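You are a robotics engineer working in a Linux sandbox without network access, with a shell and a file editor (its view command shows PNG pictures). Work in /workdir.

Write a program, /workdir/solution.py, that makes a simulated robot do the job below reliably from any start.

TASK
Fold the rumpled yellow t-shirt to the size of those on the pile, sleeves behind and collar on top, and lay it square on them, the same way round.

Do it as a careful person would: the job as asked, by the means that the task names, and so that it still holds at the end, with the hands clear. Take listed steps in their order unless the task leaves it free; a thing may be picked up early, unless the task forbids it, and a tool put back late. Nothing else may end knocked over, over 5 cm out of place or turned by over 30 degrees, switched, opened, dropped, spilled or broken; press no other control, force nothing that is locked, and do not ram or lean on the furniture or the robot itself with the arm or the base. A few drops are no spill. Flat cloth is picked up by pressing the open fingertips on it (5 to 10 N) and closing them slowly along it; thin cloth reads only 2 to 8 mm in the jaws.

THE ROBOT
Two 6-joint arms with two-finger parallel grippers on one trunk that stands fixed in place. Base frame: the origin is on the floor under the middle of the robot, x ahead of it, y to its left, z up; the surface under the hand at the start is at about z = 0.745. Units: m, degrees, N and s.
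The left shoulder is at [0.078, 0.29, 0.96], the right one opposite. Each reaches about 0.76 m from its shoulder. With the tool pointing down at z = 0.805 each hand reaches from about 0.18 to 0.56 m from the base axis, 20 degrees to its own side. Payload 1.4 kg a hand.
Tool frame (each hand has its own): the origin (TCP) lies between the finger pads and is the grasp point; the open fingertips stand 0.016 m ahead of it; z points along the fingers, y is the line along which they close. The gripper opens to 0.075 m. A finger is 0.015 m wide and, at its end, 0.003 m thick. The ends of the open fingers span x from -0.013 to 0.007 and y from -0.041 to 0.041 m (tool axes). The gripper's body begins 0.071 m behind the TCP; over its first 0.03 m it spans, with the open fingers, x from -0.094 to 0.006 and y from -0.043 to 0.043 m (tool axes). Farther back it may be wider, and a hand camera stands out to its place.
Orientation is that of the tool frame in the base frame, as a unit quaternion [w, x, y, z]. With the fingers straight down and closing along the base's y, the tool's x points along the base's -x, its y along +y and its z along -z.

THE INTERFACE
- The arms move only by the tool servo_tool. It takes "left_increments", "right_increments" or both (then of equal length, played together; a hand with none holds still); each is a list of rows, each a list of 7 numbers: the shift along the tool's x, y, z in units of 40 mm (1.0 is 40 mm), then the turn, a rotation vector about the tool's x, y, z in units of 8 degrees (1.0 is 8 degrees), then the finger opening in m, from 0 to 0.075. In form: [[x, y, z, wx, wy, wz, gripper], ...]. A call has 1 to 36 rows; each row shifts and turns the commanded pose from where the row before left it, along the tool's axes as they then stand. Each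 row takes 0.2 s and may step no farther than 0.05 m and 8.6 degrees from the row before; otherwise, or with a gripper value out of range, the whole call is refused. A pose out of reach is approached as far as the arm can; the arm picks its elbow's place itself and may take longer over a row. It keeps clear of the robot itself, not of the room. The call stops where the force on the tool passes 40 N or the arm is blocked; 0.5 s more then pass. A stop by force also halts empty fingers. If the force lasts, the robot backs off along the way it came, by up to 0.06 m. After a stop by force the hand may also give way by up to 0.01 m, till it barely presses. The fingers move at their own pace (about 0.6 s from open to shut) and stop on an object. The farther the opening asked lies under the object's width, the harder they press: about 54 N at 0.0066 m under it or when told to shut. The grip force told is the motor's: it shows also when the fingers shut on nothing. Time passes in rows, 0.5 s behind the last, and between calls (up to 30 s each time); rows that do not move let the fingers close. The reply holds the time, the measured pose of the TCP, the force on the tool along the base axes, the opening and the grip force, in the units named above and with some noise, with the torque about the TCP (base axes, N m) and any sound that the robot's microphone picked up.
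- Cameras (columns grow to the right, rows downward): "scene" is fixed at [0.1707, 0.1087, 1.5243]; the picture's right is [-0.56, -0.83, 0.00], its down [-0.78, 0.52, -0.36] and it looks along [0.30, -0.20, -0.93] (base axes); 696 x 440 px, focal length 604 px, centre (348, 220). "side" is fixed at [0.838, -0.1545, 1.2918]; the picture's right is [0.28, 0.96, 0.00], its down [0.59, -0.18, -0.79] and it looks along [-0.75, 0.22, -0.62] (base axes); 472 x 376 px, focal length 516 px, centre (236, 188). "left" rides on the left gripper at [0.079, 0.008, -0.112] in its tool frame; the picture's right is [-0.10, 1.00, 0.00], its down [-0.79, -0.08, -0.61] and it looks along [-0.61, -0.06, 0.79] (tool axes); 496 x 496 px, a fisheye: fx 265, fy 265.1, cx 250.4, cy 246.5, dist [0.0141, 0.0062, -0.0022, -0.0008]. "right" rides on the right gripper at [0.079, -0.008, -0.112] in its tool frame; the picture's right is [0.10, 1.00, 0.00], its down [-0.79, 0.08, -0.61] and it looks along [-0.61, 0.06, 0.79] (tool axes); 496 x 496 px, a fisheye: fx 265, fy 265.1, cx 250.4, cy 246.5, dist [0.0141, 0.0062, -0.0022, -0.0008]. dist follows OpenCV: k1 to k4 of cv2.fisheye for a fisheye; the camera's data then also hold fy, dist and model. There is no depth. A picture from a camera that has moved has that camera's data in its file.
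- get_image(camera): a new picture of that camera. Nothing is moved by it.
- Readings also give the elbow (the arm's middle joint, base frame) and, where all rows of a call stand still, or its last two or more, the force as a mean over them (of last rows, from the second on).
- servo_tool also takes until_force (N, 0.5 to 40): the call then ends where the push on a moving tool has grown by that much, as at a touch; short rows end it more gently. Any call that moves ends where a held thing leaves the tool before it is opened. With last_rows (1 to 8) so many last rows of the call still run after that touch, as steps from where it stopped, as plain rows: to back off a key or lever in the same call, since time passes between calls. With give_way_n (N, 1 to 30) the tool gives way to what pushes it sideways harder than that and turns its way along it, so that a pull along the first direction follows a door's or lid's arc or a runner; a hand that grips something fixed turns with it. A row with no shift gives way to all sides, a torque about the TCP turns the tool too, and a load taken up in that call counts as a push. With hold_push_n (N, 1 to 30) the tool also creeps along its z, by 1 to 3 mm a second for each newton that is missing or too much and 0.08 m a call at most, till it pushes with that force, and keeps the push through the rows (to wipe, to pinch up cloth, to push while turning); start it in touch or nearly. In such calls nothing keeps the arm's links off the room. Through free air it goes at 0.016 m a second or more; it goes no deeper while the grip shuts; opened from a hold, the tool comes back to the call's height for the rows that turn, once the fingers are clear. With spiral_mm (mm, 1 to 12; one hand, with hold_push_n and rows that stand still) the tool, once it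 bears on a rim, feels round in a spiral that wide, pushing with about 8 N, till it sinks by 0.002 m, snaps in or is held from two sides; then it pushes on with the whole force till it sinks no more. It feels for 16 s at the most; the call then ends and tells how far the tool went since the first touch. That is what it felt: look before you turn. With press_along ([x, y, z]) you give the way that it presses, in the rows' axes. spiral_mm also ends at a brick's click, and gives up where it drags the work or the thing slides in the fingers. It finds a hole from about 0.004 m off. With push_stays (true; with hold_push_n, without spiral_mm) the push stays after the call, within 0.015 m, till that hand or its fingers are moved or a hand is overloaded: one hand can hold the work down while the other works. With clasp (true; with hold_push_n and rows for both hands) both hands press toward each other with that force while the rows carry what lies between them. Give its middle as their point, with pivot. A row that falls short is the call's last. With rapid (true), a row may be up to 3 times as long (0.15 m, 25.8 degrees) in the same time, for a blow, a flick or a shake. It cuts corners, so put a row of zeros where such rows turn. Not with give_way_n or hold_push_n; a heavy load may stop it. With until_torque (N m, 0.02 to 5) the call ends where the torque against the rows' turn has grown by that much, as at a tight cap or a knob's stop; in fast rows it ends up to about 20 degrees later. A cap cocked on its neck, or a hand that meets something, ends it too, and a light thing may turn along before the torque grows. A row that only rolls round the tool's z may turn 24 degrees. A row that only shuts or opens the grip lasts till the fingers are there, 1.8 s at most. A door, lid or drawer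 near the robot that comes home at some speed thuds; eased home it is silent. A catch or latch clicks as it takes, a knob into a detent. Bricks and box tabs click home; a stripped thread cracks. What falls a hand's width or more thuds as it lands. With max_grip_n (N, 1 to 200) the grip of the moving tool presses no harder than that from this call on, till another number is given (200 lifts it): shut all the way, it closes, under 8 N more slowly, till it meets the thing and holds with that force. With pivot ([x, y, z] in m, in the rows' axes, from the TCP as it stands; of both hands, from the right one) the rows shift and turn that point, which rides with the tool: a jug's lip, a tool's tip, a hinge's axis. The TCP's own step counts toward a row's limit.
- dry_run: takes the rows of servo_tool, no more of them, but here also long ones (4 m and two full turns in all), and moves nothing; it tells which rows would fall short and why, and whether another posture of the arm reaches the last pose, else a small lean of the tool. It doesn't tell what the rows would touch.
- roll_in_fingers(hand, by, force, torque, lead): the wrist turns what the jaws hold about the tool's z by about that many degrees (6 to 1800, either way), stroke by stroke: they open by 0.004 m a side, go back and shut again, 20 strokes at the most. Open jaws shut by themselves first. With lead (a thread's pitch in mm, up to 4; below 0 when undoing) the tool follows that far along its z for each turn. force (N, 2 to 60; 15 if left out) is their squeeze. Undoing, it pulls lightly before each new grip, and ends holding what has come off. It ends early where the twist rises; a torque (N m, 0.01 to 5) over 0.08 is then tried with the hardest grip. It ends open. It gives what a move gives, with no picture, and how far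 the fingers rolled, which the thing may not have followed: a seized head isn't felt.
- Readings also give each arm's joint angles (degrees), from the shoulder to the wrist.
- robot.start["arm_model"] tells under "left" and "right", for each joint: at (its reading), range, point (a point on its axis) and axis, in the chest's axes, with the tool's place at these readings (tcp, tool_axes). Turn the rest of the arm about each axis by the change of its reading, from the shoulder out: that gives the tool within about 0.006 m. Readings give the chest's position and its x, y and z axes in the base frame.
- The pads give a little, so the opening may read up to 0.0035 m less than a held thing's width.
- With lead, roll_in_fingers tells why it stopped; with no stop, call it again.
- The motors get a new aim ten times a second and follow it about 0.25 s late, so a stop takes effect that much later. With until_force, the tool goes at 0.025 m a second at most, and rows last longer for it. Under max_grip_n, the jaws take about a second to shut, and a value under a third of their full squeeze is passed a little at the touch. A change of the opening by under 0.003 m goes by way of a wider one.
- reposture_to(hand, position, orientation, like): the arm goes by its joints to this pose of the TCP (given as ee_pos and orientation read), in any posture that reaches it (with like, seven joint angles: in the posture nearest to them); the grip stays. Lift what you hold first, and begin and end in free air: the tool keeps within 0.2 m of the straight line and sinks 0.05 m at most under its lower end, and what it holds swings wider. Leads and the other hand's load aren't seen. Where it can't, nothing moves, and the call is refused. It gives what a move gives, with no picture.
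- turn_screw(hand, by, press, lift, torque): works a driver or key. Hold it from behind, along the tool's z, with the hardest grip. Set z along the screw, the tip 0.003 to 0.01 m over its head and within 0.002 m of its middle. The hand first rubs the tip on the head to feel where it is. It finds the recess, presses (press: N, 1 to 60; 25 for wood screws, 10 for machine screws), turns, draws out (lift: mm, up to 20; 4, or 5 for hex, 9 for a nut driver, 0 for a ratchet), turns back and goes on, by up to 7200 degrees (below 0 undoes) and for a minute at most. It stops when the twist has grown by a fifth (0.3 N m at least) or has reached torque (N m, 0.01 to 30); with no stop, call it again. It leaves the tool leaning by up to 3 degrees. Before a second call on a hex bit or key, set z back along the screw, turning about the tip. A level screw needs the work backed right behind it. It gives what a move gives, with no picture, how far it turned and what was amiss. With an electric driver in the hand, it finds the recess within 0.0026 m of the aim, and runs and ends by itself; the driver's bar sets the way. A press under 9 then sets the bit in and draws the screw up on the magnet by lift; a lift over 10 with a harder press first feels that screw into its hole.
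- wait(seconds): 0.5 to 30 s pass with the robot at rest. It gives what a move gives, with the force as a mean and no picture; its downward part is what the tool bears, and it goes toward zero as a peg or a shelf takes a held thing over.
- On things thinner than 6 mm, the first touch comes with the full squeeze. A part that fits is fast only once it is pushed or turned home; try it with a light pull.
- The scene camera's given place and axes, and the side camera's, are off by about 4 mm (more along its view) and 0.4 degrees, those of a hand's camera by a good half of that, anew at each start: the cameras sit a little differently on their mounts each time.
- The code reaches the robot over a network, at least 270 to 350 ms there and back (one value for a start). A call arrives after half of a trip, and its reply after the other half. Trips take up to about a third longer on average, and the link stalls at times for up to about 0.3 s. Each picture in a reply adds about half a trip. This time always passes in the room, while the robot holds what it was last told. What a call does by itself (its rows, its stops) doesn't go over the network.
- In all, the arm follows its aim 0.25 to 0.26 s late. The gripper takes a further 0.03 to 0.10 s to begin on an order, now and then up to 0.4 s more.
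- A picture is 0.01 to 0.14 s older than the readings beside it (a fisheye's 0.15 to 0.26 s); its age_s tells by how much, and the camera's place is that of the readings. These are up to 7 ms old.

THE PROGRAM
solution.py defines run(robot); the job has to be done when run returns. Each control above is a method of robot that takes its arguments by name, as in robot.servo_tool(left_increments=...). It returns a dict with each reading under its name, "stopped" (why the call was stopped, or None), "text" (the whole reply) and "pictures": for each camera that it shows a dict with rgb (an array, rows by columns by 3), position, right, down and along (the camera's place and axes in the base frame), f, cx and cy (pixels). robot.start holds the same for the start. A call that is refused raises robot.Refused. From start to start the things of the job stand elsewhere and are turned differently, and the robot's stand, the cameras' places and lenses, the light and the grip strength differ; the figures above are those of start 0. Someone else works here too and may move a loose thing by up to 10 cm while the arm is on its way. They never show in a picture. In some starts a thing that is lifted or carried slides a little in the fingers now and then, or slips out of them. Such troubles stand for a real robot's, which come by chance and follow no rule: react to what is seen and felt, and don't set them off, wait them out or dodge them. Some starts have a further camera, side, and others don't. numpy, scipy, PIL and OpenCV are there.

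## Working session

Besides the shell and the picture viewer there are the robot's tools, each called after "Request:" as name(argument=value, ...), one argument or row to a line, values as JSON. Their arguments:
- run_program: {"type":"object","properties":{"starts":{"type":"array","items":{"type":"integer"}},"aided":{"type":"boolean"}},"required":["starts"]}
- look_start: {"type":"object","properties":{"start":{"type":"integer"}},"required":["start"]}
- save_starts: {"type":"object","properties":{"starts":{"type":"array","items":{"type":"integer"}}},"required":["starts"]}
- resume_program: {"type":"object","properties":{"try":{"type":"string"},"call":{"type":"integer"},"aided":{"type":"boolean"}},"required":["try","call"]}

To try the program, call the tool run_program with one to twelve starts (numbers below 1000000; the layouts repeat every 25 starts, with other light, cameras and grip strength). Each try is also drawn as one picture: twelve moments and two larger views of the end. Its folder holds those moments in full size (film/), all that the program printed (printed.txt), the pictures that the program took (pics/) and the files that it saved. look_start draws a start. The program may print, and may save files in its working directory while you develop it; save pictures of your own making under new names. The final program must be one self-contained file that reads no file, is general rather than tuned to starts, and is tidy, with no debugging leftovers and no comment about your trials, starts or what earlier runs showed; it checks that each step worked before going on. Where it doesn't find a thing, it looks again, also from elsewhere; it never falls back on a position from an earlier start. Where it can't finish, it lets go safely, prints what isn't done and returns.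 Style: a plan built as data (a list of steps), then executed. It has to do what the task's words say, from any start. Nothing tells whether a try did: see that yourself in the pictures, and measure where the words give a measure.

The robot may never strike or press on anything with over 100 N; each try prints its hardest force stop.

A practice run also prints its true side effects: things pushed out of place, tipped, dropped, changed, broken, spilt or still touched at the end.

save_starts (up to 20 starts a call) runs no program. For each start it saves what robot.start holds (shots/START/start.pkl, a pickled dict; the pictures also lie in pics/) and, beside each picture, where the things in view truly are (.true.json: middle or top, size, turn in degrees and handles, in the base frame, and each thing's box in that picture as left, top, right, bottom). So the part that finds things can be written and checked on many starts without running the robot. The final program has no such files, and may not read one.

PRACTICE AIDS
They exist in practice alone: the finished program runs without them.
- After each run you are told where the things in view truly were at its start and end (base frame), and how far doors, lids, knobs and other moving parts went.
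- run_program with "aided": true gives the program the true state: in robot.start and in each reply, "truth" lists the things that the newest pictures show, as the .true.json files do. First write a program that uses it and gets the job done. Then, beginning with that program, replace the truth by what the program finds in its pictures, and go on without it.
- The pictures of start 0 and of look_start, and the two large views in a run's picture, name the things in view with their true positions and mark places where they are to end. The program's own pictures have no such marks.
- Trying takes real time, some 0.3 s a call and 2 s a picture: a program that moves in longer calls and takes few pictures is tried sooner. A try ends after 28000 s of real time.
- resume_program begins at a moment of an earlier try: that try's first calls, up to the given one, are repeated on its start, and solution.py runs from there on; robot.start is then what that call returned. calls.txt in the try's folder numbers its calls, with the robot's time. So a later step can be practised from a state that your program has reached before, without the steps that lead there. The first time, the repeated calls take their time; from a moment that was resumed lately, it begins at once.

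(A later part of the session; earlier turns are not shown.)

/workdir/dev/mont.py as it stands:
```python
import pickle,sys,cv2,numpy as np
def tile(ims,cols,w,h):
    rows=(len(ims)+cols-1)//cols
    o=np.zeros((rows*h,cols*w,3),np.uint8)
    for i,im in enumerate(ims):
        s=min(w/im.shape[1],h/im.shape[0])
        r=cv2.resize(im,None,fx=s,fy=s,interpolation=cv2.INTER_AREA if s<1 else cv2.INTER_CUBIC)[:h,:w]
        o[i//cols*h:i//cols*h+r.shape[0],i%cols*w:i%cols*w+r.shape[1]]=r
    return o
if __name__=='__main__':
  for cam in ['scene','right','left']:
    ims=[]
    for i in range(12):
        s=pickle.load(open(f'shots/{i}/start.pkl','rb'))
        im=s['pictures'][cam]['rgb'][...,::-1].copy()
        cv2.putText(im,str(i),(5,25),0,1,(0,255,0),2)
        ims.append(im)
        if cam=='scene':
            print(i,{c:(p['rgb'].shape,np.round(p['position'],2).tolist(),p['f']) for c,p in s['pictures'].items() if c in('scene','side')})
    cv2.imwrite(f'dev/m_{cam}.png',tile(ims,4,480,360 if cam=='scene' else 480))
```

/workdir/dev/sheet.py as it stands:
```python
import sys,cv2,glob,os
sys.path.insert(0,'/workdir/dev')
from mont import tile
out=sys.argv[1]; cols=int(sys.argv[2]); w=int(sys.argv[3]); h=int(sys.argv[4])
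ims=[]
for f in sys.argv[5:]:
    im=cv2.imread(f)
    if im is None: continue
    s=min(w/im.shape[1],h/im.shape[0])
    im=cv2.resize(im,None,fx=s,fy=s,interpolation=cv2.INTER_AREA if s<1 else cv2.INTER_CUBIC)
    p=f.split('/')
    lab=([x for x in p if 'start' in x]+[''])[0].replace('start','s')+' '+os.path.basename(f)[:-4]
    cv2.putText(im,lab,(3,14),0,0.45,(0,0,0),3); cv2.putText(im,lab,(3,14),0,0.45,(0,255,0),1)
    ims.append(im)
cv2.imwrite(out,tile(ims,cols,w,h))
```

```bash
cd /workdir; r=$(ls runs | tail -1 | cut -c1-3); grep -v 'pic\|saved' runs/${r}_start0/log.txt | cut -c1-220; grep -h 'TXT\|errors' runs/${r}_*/log.txt | cut -c1-250; for d in runs/${r}_*; do ls $d/d*.jpg | tail -4; done > /tmp/l; python3 dev/sheet.py dev/s.png 4 480 320 $(cat /tmp/l)
```

```text
#1 [4s t=2.7] n=9 | l [0.17, 0.47, 1.017] e[0, 0, -3] F[1, 0, 0] w0.0 | r [0.167, -0.468, 1.02] e[-3, 2, 0] F[1, 3, -4] w0.0
#3 [9s t=6.3] n=11 | l [0.209, 0.27, 1.095] e[-1, 0, -5] F[0, 1, -3] w0.0 | r [0.207, -0.231, 1.097] e[-3, -1, -3] F[0, -2, -2] w0.0
grain 0.95 40719
learn left [ 1.2  1.2 -0.3] [-0. -0.  4.] 0.8
grain 0.95 39264
learn right [-1.1  2.7  0.4] [-2. -5.  0.] 1.1
#6 [24s t=11.6] n=6 | l [0.25, 0.261, 0.962] e[0, 1, 2] F[1, 0, 2] w0.0 | r [0.299, -0.278, 0.963] e[-1, 2, 3] F[0, 2, 1] w0.0
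grain 0.96 38155
learn left [-0.1  0.1  0. ] [ 3.  3. -0.] 2.3
grain 0.94 46230
learn right [ 1.  -0.1  0.3] [ 5.  0. -1.] 9.6
#9 [35s t=16.6] n=8 | l [0.547, 0.202, 0.922] e[-3, 2, 2] F[-8, 2, -2] w0.0 | r [0.53, -0.121, 0.925] e[0, -1, 5] F[-6, -4, -2] w0.0
grain 0.97 48807
learn left [-0.1  0.3 -0.3] [1. 2. 4.] 5.9
grain 0.97 44601
learn right [-0.3  0.3 -0. ] [2. 3. 0.] 4.6
#12 [47s t=21.3] n=10 | l [0.363, 0.16, 0.958] e[3, 0, -2] F[5, -2, 1] w0.0 | r [0.302, -0.083, 0.897] e[2, -3, -3] F[-1, -1, 0] w0.0
grain 0.98 55990
learn left [ 0.8 -0.2 -0.1] [ 2. -3. -2.] 8.8
grain 0.95 45528
learn right [-0.4 -0.2 -0.3] [ 2.  1. -1.] 5.7
errors left 4 [ 0.3  0.6 -0.8  2.1  0.8 -0.8  0.1 -0.2] [ 6.  0. -0.]
errors right 4 [-1.1  0.9 -0.9  3.9 -0.8 -1.7  0.  -0.3] [ 5.  1. -4.]
#15 [56s t=25.5] n=7 | l [0.209, 0.271, 1.099] e[-1, 1, -1] F[0, -3, -3] w0.0 | r [0.211, -0.23, 1.095] e[1, 0, -5] F[-1, 2, -4] w0.0
   truth [[0.317, 0.145, 0.747], [0.374, 0.146, 0.746], [0.415, 0.051, 0.746], [0.327, 0.227, 0.751]] neck [0.477, 0.139, 0.746] open 0.21 top 0.865
#19 [99s t=31.9] n=16 | l [0.34, 0.227, 0.764] e[-2, 0, 15] F[-3, 0, 14] w32.2
#20 [142s t=37.2] n=22 | l [0.398, -0.047, 1.301] e[-2, 3, -9] F[1, 0, 1] w31.8 | r [0.17, -0.468, 1.018] e[0, 2, -2] F[-1, 2, -2] w0.0
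   truth [[0.388, -0.138, 1.277], [0.469, -0.086, 1.256], [0.472, -0.078, 1.136], [0.319, -0.126, 1.172]] neck [0.427, -0.067, 1.172] open 0.13 top 1.406
#21 [160s t=38.9] n=4 | l [0.404, -0.051, 1.304] e[4, -1, -6] F[-1, 1, -4] w31.8
#22 [195s t=43.4] n=18 | l [0.352, 0.428, 0.786] e[2, -2, 1] F[-4, -3, 2] w31.8
#23 [221s t=47.5] n=15 | l [0.21, 0.27, 1.097] e[0, 0, -3] F[0, 1, -2] w0.0 | r [0.207, -0.231, 1.096] e[-3, -1, -4] F[0, -2, -2] w0.0
   truth [[0.393, 0.315, 0.787], [0.466, 0.356, 0.747], [0.422, 0.315, 0.746], [0.349, 0.25, 0.755]] neck [0.361, 0.303, 0.749] open 0.23 top 0.809
#27 [312s t=60.4] n=21 | l [0.357, 0.259, 0.762] e[-2, -2, 13] F[0, 1, 11] w5.9
#28 [389s t=67.0] n=28 | l [0.403, -0.045, 1.304] e[3, 5, -6] F[-4, 4, -9] w4.1 | r [0.169, -0.466, 1.018] e[-1, 4, -2] F[-1, 2, -2] w0.0
   truth [[0.442, -0.06, 1.106], [0.415, -0.122, 1.013], [0.399, -0.06, 1.259], [0.41, -0.062, 1.279]] neck [0.423, -0.05, 1.294] open 0.11 top 1.352
#29 [409s t=68.6] n=4 | l [0.402, -0.051, 1.304] e[2, -1, -6] F[-2, 1, -4] w3.7
#30 [456s t=73.1] n=18 | l [0.349, 0.426, 0.785] e[-1, -4, 0] F[-7, -2, 1] w3.7
#31 [482s t=77.2] n=15 | l [0.21, 0.269, 1.097] e[0, -1, -3] F[1, 3, -2] w0.0 | r [0.207, -0.23, 1.097] e[-3, 0, -3] F[-1, -2, -2] w0.0
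   truth [[0.405, 0.175, 0.754], [0.339, 0.088, 0.752], [0.322, 0.352, 0.746], [0.331, 0.434, 0.751]] neck [0.356, 0.391, 0.75] open 0.42 top 0.805
width 0.3789716392609595
#35 [567s t=89.7] n=23 | l [0.412, 0.478, 0.765] e[0, -2, 18] F[0, 1, 9] w5.6 | r [0.371, 0.108, 0.766] e[4, 7, 22] F[2, 3, 7] w4.4
#36 [610s t=93.9] n=16 | l [0.471, 0.324, 1.199] e[1, 0, -6] F[-2, -2, -6] w2.2 | r [0.469, -0.078, 1.199] e[-1, 6, -6] F[-4, -2, -8] w4.4
#37 [625s t=95.6] n=4 | l [0.468, 0.323, 1.203] e[-2, -1, -2] F[-3, 0, -6] w2.2 | r [0.47, -0.081, 1.205] e[0, 4, 0] F[-2, 0, -5] w4.4
   truth [[0.513, 0.089, 0.999], [0.472, -0.058, 1.178], [0.483, 0.073, 0.92], [0.494, 0.327, 1.111]] neck [0.503, 0.29, 1.054] open 0.2 top 1.217
#40 [676s t=100.9] n=17 | l [0.237, 0.323, 0.786] e[7, -1, 1] F[1, -1, 2] w2.2 | r [0.235, -0.079, 0.79] e[5, 6, 5] F[0, 1, 2] w4.4
#41 [694s t=103.0] n=12 | l [0.224, 0.327, 0.814] e[0, 0, 0] F[0, -1, -2] w45.5 | r [0.222, -0.091, 0.845] e[0, 0, 0] F[0, -1, -2] w45.5
   TXT ["left hand out of reach, approached as far as the arm can: row 4 (row 4: the arm would meet the robot's body; short by 0.031 m and 1.0 degrees)"]
   truth [[0.395, 0.081, 0.758], [0.234, -0.105, 0.754], [0.487, 0.078, 0.749], [0.253, 0.313, 0.751]] neck [0.349, 0.294, 0.747] open 0.52 top 0.786
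errors left 4 [ 0.3  0.6 -0.8  2.1  0.8 -0.8  0.1 -0.2] [ 6.  0. -0.]
errors right 4 [-1.1  0.9 -0.9  3.9 -0.8 -1.7  0.  -0.3] [ 5.  1. -4.]
   TXT ["left hand out of reach, approached as far as the arm can: row 4 (row 4: the arm would meet the robot's body; short by 0.031 m and 1.0 degrees)"]
errors left 4 [-0.2  1.  -1.1  4.5 -0.2 -0.9 -0.  -0.2] [11. -5. -0.]
errors right 4 [-0.7  1.1 -1.7  3.6 -0.3 -0.9  0.  -0. ] [  4. -13.   1.]
   TXT ["left hand out of reach, approached as far as the arm can: row 4 (row 4: the arm would meet the robot's body; short by 0.008 m and 0.0 degrees)"]
errors left 4 [ 0.2  0.6 -1.1  0.8  1.6 -2.8  0.3 -0.4] [-6. -0. -0.]
errors right 4 [-0.1  0.4 -1.1 -1.2  1.7  2.5 -0.2 -0. ] [-15.   1.  -4.]
   TXT ["left hand out of reach, approached as far as the arm can: row 4 (row 4: the arm would meet the robot's body; short by 0.019 m and 0.0 degrees)"]
errors left 4 [ 0.2  0.4 -0.8  1.4  0.3  5.3  0.1 -0.2] [ 1.  3. -1.]
errors right 4 [-0.6  0.8 -1.9  3.6  2.4  2.6 -0.1 -0.2] [-5. -0. -2.]
   TXT ['stopped in row 16 (right hand): the held thing left the tool; the commanded pose is now the measured one']
errors left 4 [-1.   0.5 -1.4 -1.  -2.1  1.6  0.1 -0.1] [-8.  5. -0.]
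errors right 4 [-0.6  1.2 -1.   1.8  1.1  3.6  0.  -0.4] [ 2. -1. -4.]
   TXT ['stopped in row 18 (right hand): the force on the tool passed its limit at 40 N (the readings are from after the stop); the commanded pose is now the measured one']
   TXT ["left hand out of reach, approached as far as the arm can: row 4 (row 4: the arm would meet the robot's body; short by 0.03 m and 1.0 degrees)"]
errors left 4 [-0.7  0.2 -1.   2.3 -1.4  0.9  0.1 -0. ] [ 2. -1. -3.]
errors right 4 [ 0.1  0.3 -0.7  1.   2.   2.2 -0.1 -0.2] [-2. -6.  0.]
```

View /workdir/dev/s.png

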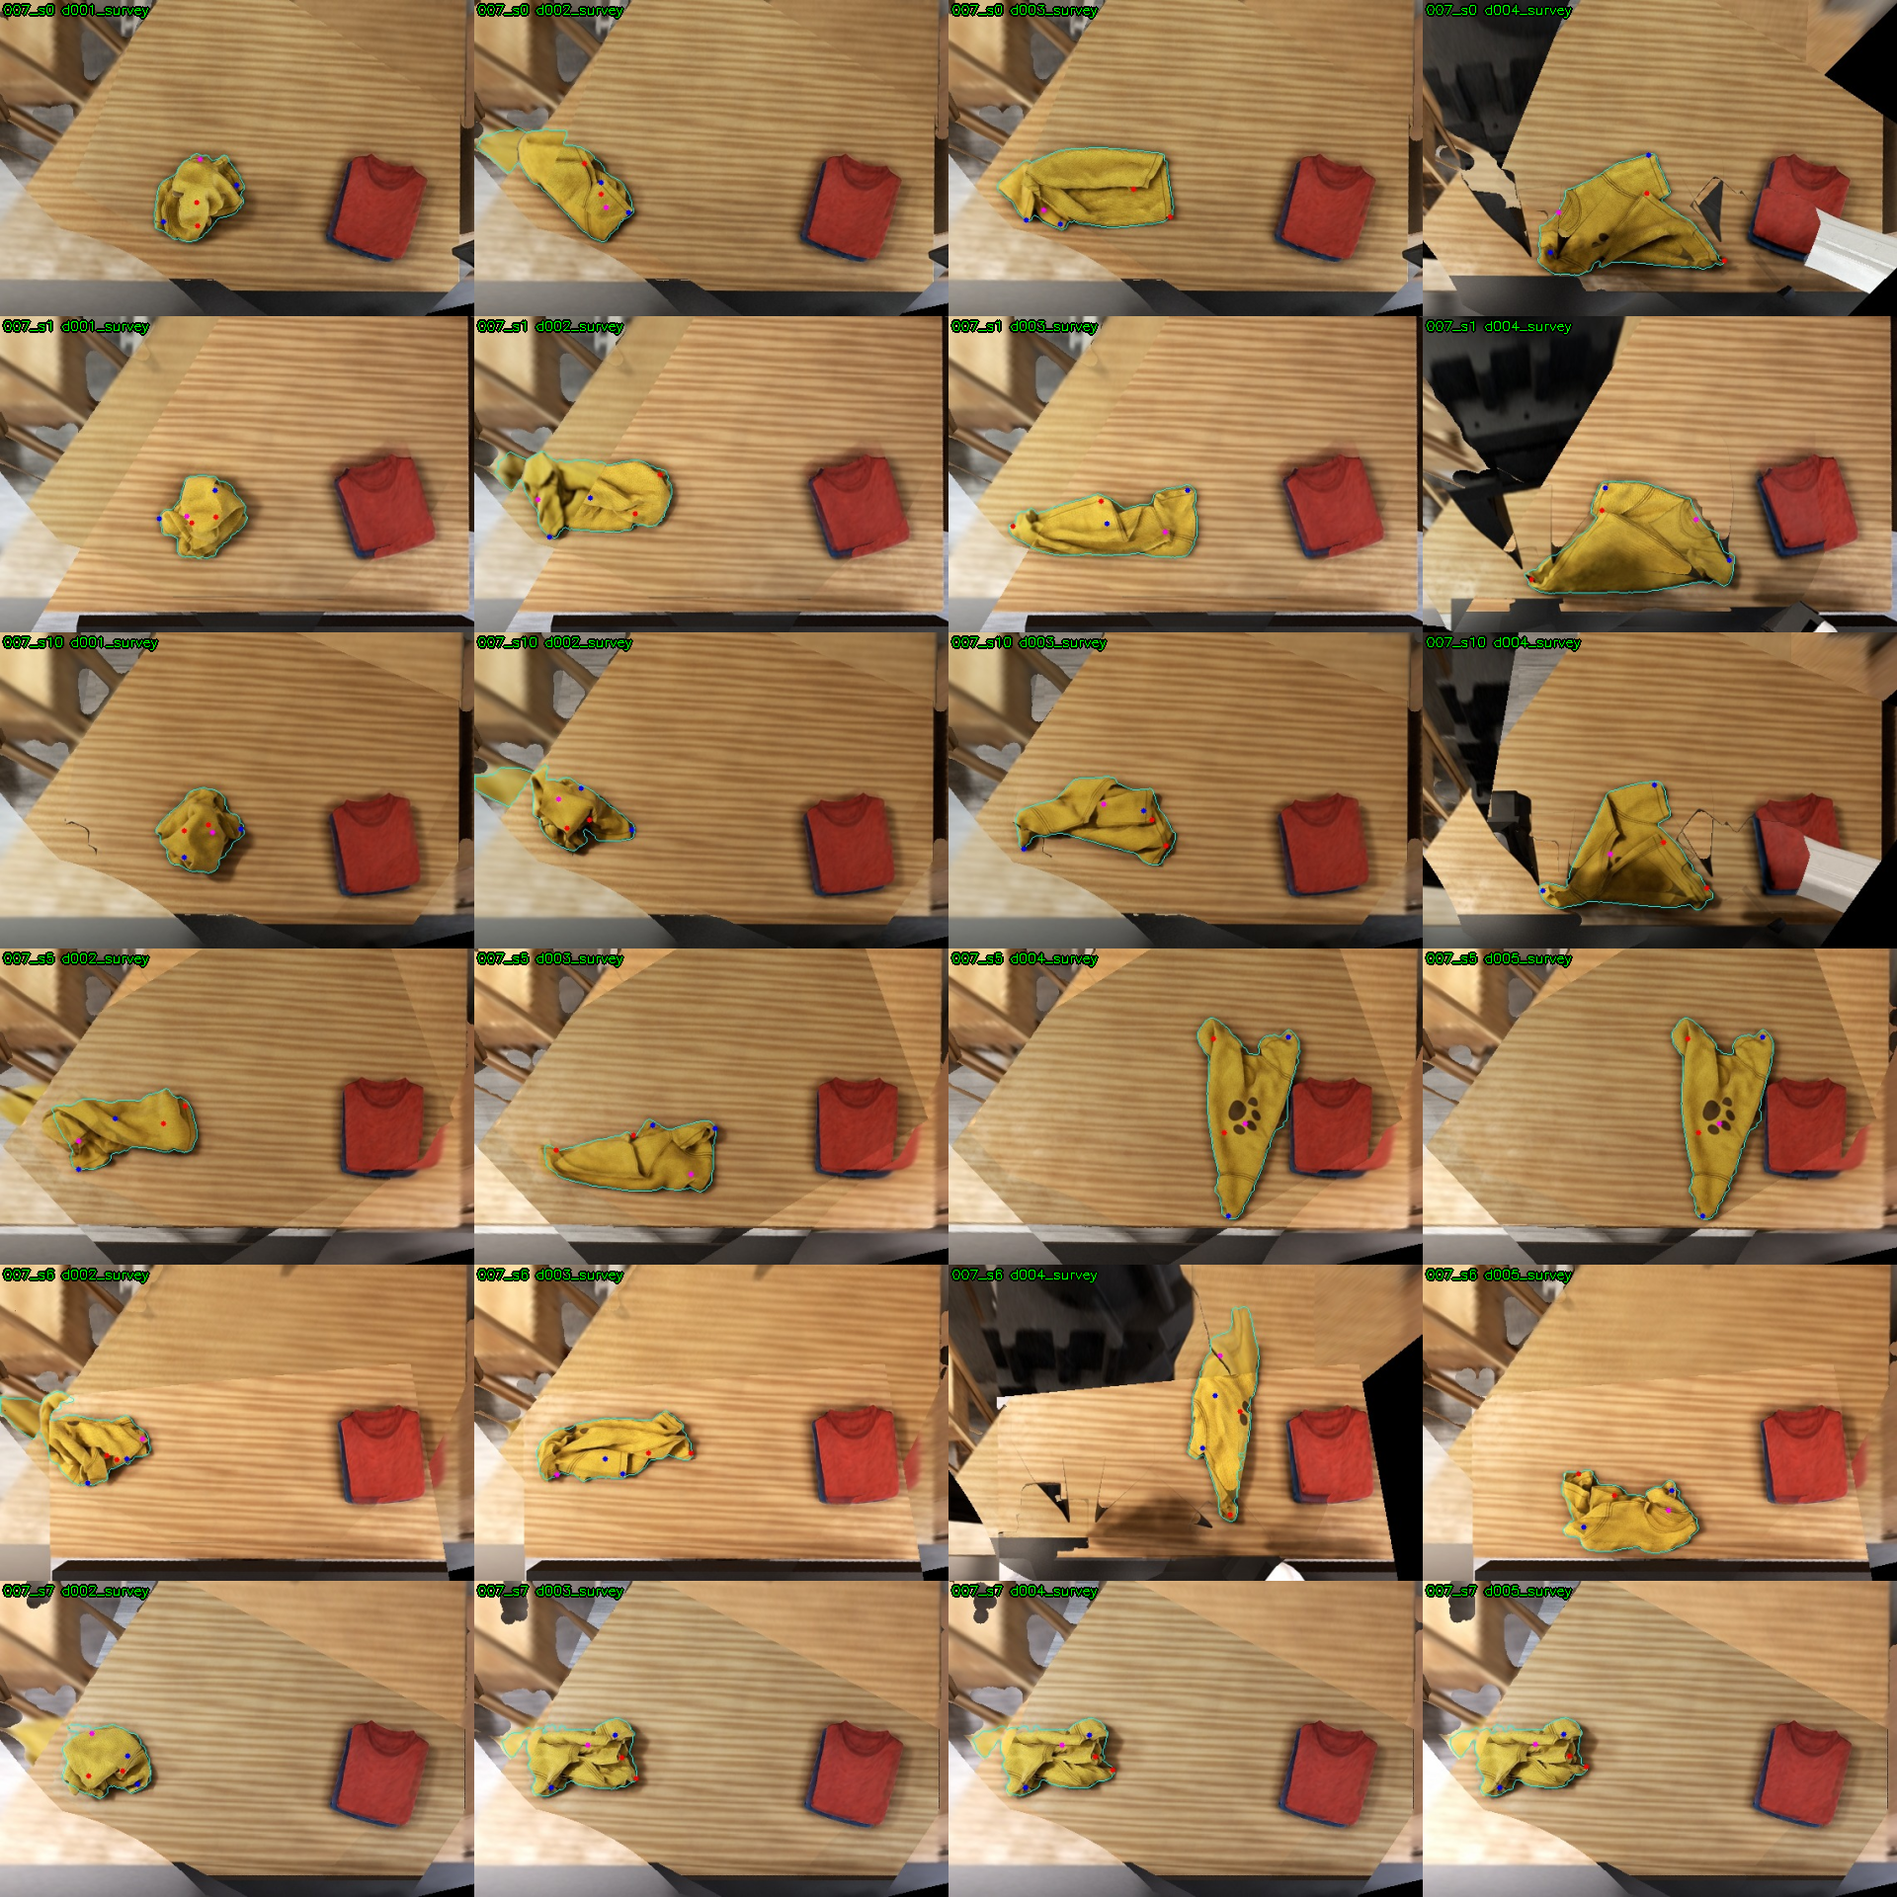

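```bash
cd /workdir; ls; cat dev/core.py
```

```text
dev
pics
runs
shots
solution.py
start0
from dataclasses import dataclass

import cv2
import numpy as np
from scipy import ndimage
from scipy.optimize import least_squares
from scipy.spatial.transform import Rotation
from dbg import log, save, keep  #dbg

HANDS = ("left", "right")
TABLE = 0.745               # height of the table top
TIP = 0.016                 # the fingertips stand this far ahead of the TCP
TOUCH = TABLE + TIP         # height of the TCP when the fingertips touch the table
UP = np.array([0.0, 0.0, 1.0])


# ---------------------------------------------------------------- geometry

def unit(v):
    return np.asarray(v, float) / (np.linalg.norm(v) + 1e-12)


def across(v):
    """The plane vector v, turned a quarter to the left."""
    return np.array([-v[1], v[0]])


def heading(v):
    return float(np.degrees(np.arctan2(v[1], v[0])))


def direction(degrees):
    return np.array([np.cos(np.radians(degrees)), np.sin(np.radians(degrees))])


def wrap(degrees, period=360.0):
    return (degrees + period / 2) % period - period / 2


def at(xy, z):
    return np.array([xy[0], xy[1], z], float)


def turn(rotvec):
    return cv2.Rodrigues(np.asarray(rotvec, float))[0]


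def turn_between(a, b):
    """The rotation vector, in base axes, that takes orientation a to b."""
    return Rotation.from_matrix(b @ a.T).as_rotvec()


def tool(head=0.0, pitch=0.0, roll=0.0):
    """Fingers down, rolled about themselves, then pitched toward the heading."""
    angles = Rotation.from_euler("ZYZ", [head, -pitch, roll], degrees=True)
    return angles.as_matrix() @ np.diag([-1.0, 1.0, -1.0])


# ---------------------------------------------------------------- arms

class Arm:
    """One arm's kinematics, and how far its true pose lies from its readings."""

    JOINTS = [0, 1, 3, 4, 5, 6]
    MARGIN = np.radians([3, 3, 10, 2.5, 3, 4])
    # Spread of the unknown errors: joints, base tilt and shift, camera mount turn and shift.
    SPREAD = np.r_[[0.04] * 6, [0.006] * 2, [0.005] * 3, [0.004] * 3, [0.002] * 3]

    def __init__(self, name, start):
        model, chest = start["arm_model"][name], np.array([0.0, 0.0, 0.96])
        self.name = name
        self.zero = np.radians(model["at"])[self.JOINTS]
        limits = np.radians(model["range"])[self.JOINTS]
        self.low, self.high = limits[:, 0] + self.MARGIN, limits[:, 1] - self.MARGIN
        self.points = np.array(model["point"])[self.JOINTS] + chest
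        self.axes = np.array([unit(a) for a in np.array(model["axis"])[self.JOINTS]])
        self.tcp = np.array(model["tcp"]) + chest
        self.frame = Rotation.from_matrix(np.array(model["tool_axes"]).T).as_matrix()
        self.base = self.points[0, :2]
        self.errors, self.doubt = np.zeros(len(self.SPREAD)), np.diag(self.SPREAD ** 2)
        self.read(start)
        self.take_reading_as_command()
        self.grip = 0.075 if self.width > 0.02 else 0.0

    def read(self, reply):
        w, x, y, z = reply[f"{self.name}_orientation"]
        self.reading = (np.array(reply[f"{self.name}_ee_pos"]), Rotation.from_quat([x, y, z, w]).as_matrix())
        self.angles = np.radians(reply[f"{self.name}_joint angles"])[self.JOINTS]
        self.width = reply[f"{self.name}_gripper_width"]
        self.force = np.array(reply[f"{self.name}_contact_force"])

    def take_reading_as_command(self):
        self.command, self.goal = self.reading, self.angles.copy()

    def chain(self, q):
        """Position and axes of the tool, and points and axes of the joints, by the plain model."""
        rot, shift, points, axes = np.eye(3), np.zeros(3), [], []
        for point, axis, angle in zip(self.points, self.axes, q - self.zero):
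            points.append(rot @ point + shift)
            axes.append(rot @ axis)
            rot = rot @ turn(axis * angle)
            shift = points[-1] - rot @ point
        return rot @ self.tcp + shift, rot @ self.frame, np.array(points), np.array(axes)

    def true_chain(self, q):
        p, r, points, axes = self.chain(q + self.errors[:6])
        tilt = turn([*self.errors[6:8], 0.0])
        shift = self.points[0] - tilt @ self.points[0] + self.errors[8:11]
        return tilt @ p + shift, tilt @ r, points @ tilt.T + shift, axes @ tilt.T

    def pose(self):
        return self.true_chain(self.angles)[:2]

    def aim(self):
        return self.true_chain(self.goal)[:2]

    def bearing(self, p):
        return heading(np.asarray(p)[:2] - self.base)

    def reach(self, p):
        return float(np.linalg.norm(np.asarray(p)[:2] - self.base))

    def solve(self, p, r, q=None, rounds=25):
        """Joint readings that bring the tool to p, turned as nearly like r as the joints allow."""
        q = np.clip(self.goal if q is None else q, self.low, self.high)
        for _ in range(rounds):
            here, frame, points, axes = self.true_chain(q)
            weigh = np.diag([0.03, 0.012, 0.02]) @ frame.T
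            miss = np.r_[p - here, weigh @ turn_between(frame, r)]
            jac = np.vstack([np.cross(axes, here - points).T, weigh @ axes.T])
            free = np.ones(6, bool)
            for _ in range(3):
                j = jac * free
                step = np.linalg.solve(j.T @ j + 2e-5 * np.eye(6), j.T @ miss)
                stuck = (q <= self.low) & (step < 0) | (q >= self.high) & (step > 0)
                if not stuck.any():
                    break
                free &= ~stuck
            q = np.clip(q + step * min(1.0, 0.3 / (np.abs(step).max() + 1e-9)), self.low, self.high)
            if np.abs(step).max() < 5e-4:
                break
        return q

    def true_camera(self, picture):
        """The hand camera's picture with its true place and axes."""
        (p0, r0), (p, r) = self.reading, self.pose()
        rot = r @ turn(self.errors[11:14]) @ r0.T
        place = p + r @ (r0.T @ (picture["position"] - p0) + self.errors[14:17])
        return dict(picture, position=place, **{k: rot @ picture[k] for k in ("right", "down", "along")})

    def learn(self, place, correction, doubt):
        """Take in that the camera, thought to be at place, was found turned and shifted."""
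        _, r, points, axes = self.true_chain(self.angles)
        eye = np.eye(3)

        def about(axis, point):
            return np.r_[axis, np.cross(axis, place - point)]

        def along(axis):
            return np.r_[0.0, 0.0, 0.0, axis]

        effect = np.array([about(a, p) for a, p in zip(axes, points)] + [about(a, points[0]) for a in eye[:2]]
                          + [along(a) for a in eye] + [about(a, place) for a in r.T] + [along(a) for a in r.T]).T
        expected = effect @ self.doubt @ effect.T + doubt
        surprise = correction @ np.linalg.solve(expected, correction)
        log('learn', self.name, np.degrees(correction[:3]).round(1), (correction[3:] * 1000).round(), round(surprise, 1))  #dbg
        if surprise > 45:
            return False
        gain = self.doubt @ effect.T @ np.linalg.inv(expected)
        self.errors = self.errors + gain @ correction
        self.doubt = self.doubt - gain @ effect @ self.doubt
        return True


@dataclass
class To:
    """Where one hand is to be at the end of a leg; what is None stays as it is."""
    p: object = None
    r: object = None
    grip: object = None


@dataclass
class Leg:
    """One straight piece of a movement of one hand or both."""
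    hands: dict
    step: float = 0.045     # metres a row at most
    rows: int = 1           # rows at least


class Body:
    """Both arms: turns legs into rows, plays them and takes pictures."""

    def __init__(self, robot):
        self.robot = robot
        self.arms = {h: Arm(h, robot.start) for h in HANDS}

    def _postures(self, legs, hands):
        """For every row: each hand's joint angles and grip."""
        now = {h: (*self.arms[h].aim(), self.arms[h].grip, self.arms[h].goal) for h in hands}
        for leg in legs:
            ends, count = {}, leg.rows
            for h in hands:
                p, r, grip, q = now[h]
                to = leg.hands.get(h, To())
                end = p if to.p is None else np.asarray(to.p, float)
                if to.p is not None or to.r is not None:
                    q = self.arms[h].solve(end, r if to.r is None else to.r, q, 40)
                end, frame = self.arms[h].true_chain(q)[:2]
                ends[h] = (end, turn_between(r, frame), grip if to.grip is None else to.grip)
                count = max(count, int(np.ceil(np.linalg.norm(end - p) / leg.step)),
                            int(np.ceil(np.degrees(np.linalg.norm(ends[h][1])) / 8.0)))
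            begin = dict(now)
            for share in np.arange(1, count + 1) / count:
                for h in hands:
                    (p, r, grip, _), (end, swing, last) = begin[h], ends[h]
                    p, r = p + share * (end - p), turn(share * swing) @ r
                    now[h] = (p, r, grip + share * (last - grip), self.arms[h].solve(p, r, now[h][3]))
                yield {h: (now[h][3], now[h][2]) for h in hands}

    def move(self, *legs, rapid=False):
        """Play the legs in as few calls as may be; False if the robot stopped on the way."""
        hands = [h for h in HANDS if any(h in leg.hands for leg in legs)]
        pose = {h: self.arms[h].command for h in hands}
        scale = 3.0 if rapid else 1.0
        plan = []
        for posture in self._postures(legs, hands):
            ends = {h: self.arms[h].chain(posture[h][0])[:2] for h in hands}
            swing = {h: turn_between(pose[h][1], ends[h][1]) for h in hands}
            parts = int(max(max(np.linalg.norm(ends[h][0] - pose[h][0]) / 0.0495,
                                np.degrees(np.linalg.norm(swing[h])) / 8.55) for h in hands) / scale) + 1
            shift = {h: (ends[h][0] - pose[h][0]) / parts for h in hands}
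            for _ in range(parts):
                row = {}
                for h in hands:
                    p, r = pose[h]
                    numbers = [*(r.T @ shift[h] / 0.04), *(np.degrees(r.T @ swing[h]) / parts / 8),
                               min(max(posture[h][1], 0.0), 0.075)]
                    pose[h] = (p + shift[h], turn(swing[h] / parts) @ r)
                    row[h] = ([float(v) for v in numbers], pose[h], posture[h][0])
                plan.append(row)
        for first in range(0, len(plan), 36):
            if not self._play(plan[first:first + 36], rapid):
                return False
        return True

    def _play(self, plan, rapid):
        rows = {f"{h}_increments": [row[h][0] for row in plan] for h in plan[0]}
        reply = self.robot.servo_tool(**rows, **({"rapid": True} if rapid else {}))
        cut_short = bool(reply["stopped"]) or "out of reach" in reply["text"]
        for h, arm in self.arms.items():
            arm.read(reply)
            if h in plan[-1]:
                numbers, arm.command, arm.goal = plan[-1][h]
                arm.grip = numbers[6]
                if cut_short:
                    arm.take_reading_as_command()
        keep(self, reply, plan)  #dbg
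        return not cut_short

    def picture(self, camera):
        reply = self.robot.get_image(camera=camera)
        picture = reply["pictures"][camera]
        picture = self.arms[camera].true_camera(picture) if camera in self.arms else picture
        keep(self, reply, picture=picture, camera=camera)  #dbg
        return picture


# ---------------------------------------------------------------- the table seen from above

CELL = 0.002                        # metres a cell of the map
CORNER = np.array([0.86, 0.62])     # x and y of the map's first cell; rows run to -x, columns to -y
SHAPE = (380, 570)


def to_cell(xy):
    """Column and row on the map."""
    return ((CORNER - np.asarray(xy)[..., :2]) / CELL)[..., ::-1]


def to_table(cell):
    return CORNER - np.asarray(cell, float)[..., ::-1] * CELL


def cells_of(mask):
    """Table places of a mask's cells."""
    return CORNER - np.argwhere(mask) * CELL


def sample(image, cells):
    cells = np.asarray(cells, np.float32)
    flat = cells.reshape(-1, cells.shape[-2], 2)
    return cv2.remap(image, flat, None, cv2.INTER_LINEAR).reshape(cells.shape[:-1])


def disc(radius):
    size = 2 * int(round(radius / CELL)) + 1
    return cv2.getStructuringElement(cv2.MORPH_ELLIPSE, (size, size))


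def morph(mask, operation, radius):
    return cv2.morphologyEx(mask.astype(np.uint8), operation, disc(radius)) > 0


def largest(mask):
    labels, count = ndimage.label(mask)
    return labels == 1 + np.argmax(np.bincount(labels.ravel())[1:]) if count else mask


def project(picture, points):
    """Pixel places of points in the base frame."""
    axes = np.array([picture["right"], picture["down"], picture["along"]])
    x, y, z = np.moveaxis((points - picture["position"]) @ axes.T, -1, 0)
    if picture.get("model") == "fisheye":
        off = np.hypot(x, y) + 1e-9
        angle = np.arctan2(off, z)
        bent = angle * np.polyval([*picture["dist"][::-1], 1.0], angle ** 2)
        scale = np.where(angle < 1.05, bent / off, 1e4)
    else:
        scale = 1 / np.maximum(z, 1e-4)
    return np.stack([picture["cx"] + picture["f"] * x * scale,
                     picture["cy"] + picture.get("fy", picture["f"]) * y * scale], -1)


class View:
    """A picture laid onto the plane at height z, with its cells sorted by colour."""

    def __init__(self, picture, z=TABLE):
        self.picture, self.z = picture, z
        grid = to_table(np.stack(np.meshgrid(np.arange(SHAPE[1]), np.arange(SHAPE[0])), -1))
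        grid = np.dstack([grid, np.full(SHAPE, z)])
        pixels = project(picture, grid).astype(np.float32)
        self.rgb = cv2.remap(np.ascontiguousarray(picture["rgb"]), pixels, None, cv2.INTER_LINEAR)
        inside = ((pixels > 1) & (pixels < np.array(picture["rgb"].shape[1::-1]) - 2)).all(-1)
        rays = np.linalg.norm(grid - picture["position"], axis=-1)
        self.blur = rays ** 2 / (picture["position"][2] - z) / picture["f"]     # metres a pixel, at worst
        red, green, blue = np.moveaxis(cv2.GaussianBlur(self.rgb.astype(np.float32), (0, 0), 0.8) + 8, -1, 0)
        warm, golden = np.log(red / green), np.log(green / blue)
        tint = golden - 1.5 * warm
        woody = inside & (red > 70) & (warm > 0.05) & (warm < 0.55) & (golden > 0.2) & (abs(tint) < 0.32)
        woody = woody if woody.any() else np.ones(SHAPE, bool)
        tint -= np.median(tint[woody])
        self.light = np.log(red + green + blue)
        self.yellow = inside & (tint > 0.24) & (golden > 0.35) & (red > 36)
        self.wood = (inside & (abs(tint) < 0.17) & (golden > 0.6 * np.median(golden[woody]))
                     & (red > 0.4 * np.median(red[woody])))
        self.red = inside & (warm > 0.62) & (tint < -0.6) & (red > 45)
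        self.blue = inside & (warm < -0.05) & (golden < -0.15)
        self.inside = inside

    def grain(self):
        """The wood's grain at even contrast, and where it is seen."""
        seen = morph(morph(self.wood, cv2.MORPH_CLOSE, CELL), cv2.MORPH_ERODE, 0.006).astype(np.float32)

        def smooth(image, sigma):
            return cv2.GaussianBlur(image * seen, (0, 0), sigma) / (cv2.GaussianBlur(seen, (0, 0), sigma) + 1e-3)

        detail = smooth(self.light, 1.0) - smooth(self.light, 5.0)
        return detail / np.sqrt(smooth(detail ** 2, 10.0) + 1e-4) * seen, seen > 0


def match_grain(view, reference, span):
    """The turn and shift of a camera that lay its view of the grain on the reference's, and their doubt."""
    (grain, seen), (wanted, known) = view.grain(), reference
    usable = np.argwhere(seen & known & (view.blur < 0.005))
    if len(usable) < 3000:
        return None
    rows, columns = usable[np.random.default_rng(0).choice(len(usable), 4000)].T
    place, values = view.picture["position"], grain[rows, columns]
    rays = np.c_[to_table(np.c_[columns, rows]), np.full(len(rows), TABLE)] - place
    pivot = place + 0.13 * view.picture["along"]

    def found(rot, shift, count=None):
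        origin = (pivot + (place - pivot) @ np.swapaxes(rot, -1, -2) + shift)[..., None, :]
        turned = rays[:count] @ np.swapaxes(rot, -1, -2)
        return sample(wanted, to_cell(origin + turned * (TABLE - origin[..., 2:]) / turned[..., 2:]))

    def misfit(x):
        return np.r_[found(turn(x[:3]), x[3:]) - values, x[3:] / 0.006]

    def slope(x):
        return np.array([(misfit(x + e) - misfit(x - e)) / (2 * e.sum()) for e in np.diag([2e-3] * 3 + [1e-3] * 3)]).T

    ticks = np.radians(np.arange(-span, span + 0.01, 0.7))
    turns = np.stack(np.meshgrid(ticks, ticks, ticks), -1).reshape(-1, 3)
    scores = np.concatenate([found(Rotation.from_rotvec(part).as_matrix(), 0.0, 500) @ values[:500]
                             for part in np.array_split(turns, len(turns) // 1000 + 1)])
    guesses = []
    for guess in turns[np.argsort(-scores)[:300]]:
        if len(guesses) < 8 and all(np.linalg.norm(guess - other) > np.radians(1.5) for other in guesses):
            guesses.append(guess)
    fits = [least_squares(misfit, np.r_[g, 0, 0, 0], slope, x_scale=[1, 1, 1, 0.4, 0.4, 0.4], max_nfev=20)
            for g in guesses]
    best = min(fits, key=lambda fit: fit.cost)
    agreement = np.corrcoef(found(turn(best.x[:3]), best.x[3:]), values)[0, 1]
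    log('grain', round(agreement, 2), len(usable))  #dbg
    if not agreement > 0.72:
        return None
    to_camera = np.eye(6)
    to_camera[3:, :3] = np.cross(np.eye(3), place - pivot).T
    doubt = np.linalg.inv(best.jac.T @ best.jac) * 4 + np.diag(np.r_[[0.0022] * 3, [0.0013] * 3] ** 2)
    return to_camera @ best.x, to_camera @ doubt @ to_camera.T


def shirt_mask(views):
    """Cells that some view shows yellow and hardly any shows as bare table."""
    votes, against = np.zeros(SHAPE), np.zeros(SHAPE)
    for view in views:
        weight = 1 / np.maximum(view.blur, 0.0015) ** 2
        votes += weight * view.yellow
        against += weight * (view.wood | view.red | view.blue)
    mask = morph(votes > 2.0 * against, cv2.MORPH_OPEN, 0.004)
    return ndimage.binary_fill_holes(largest(morph(mask, cv2.MORPH_CLOSE, 0.004)))
```

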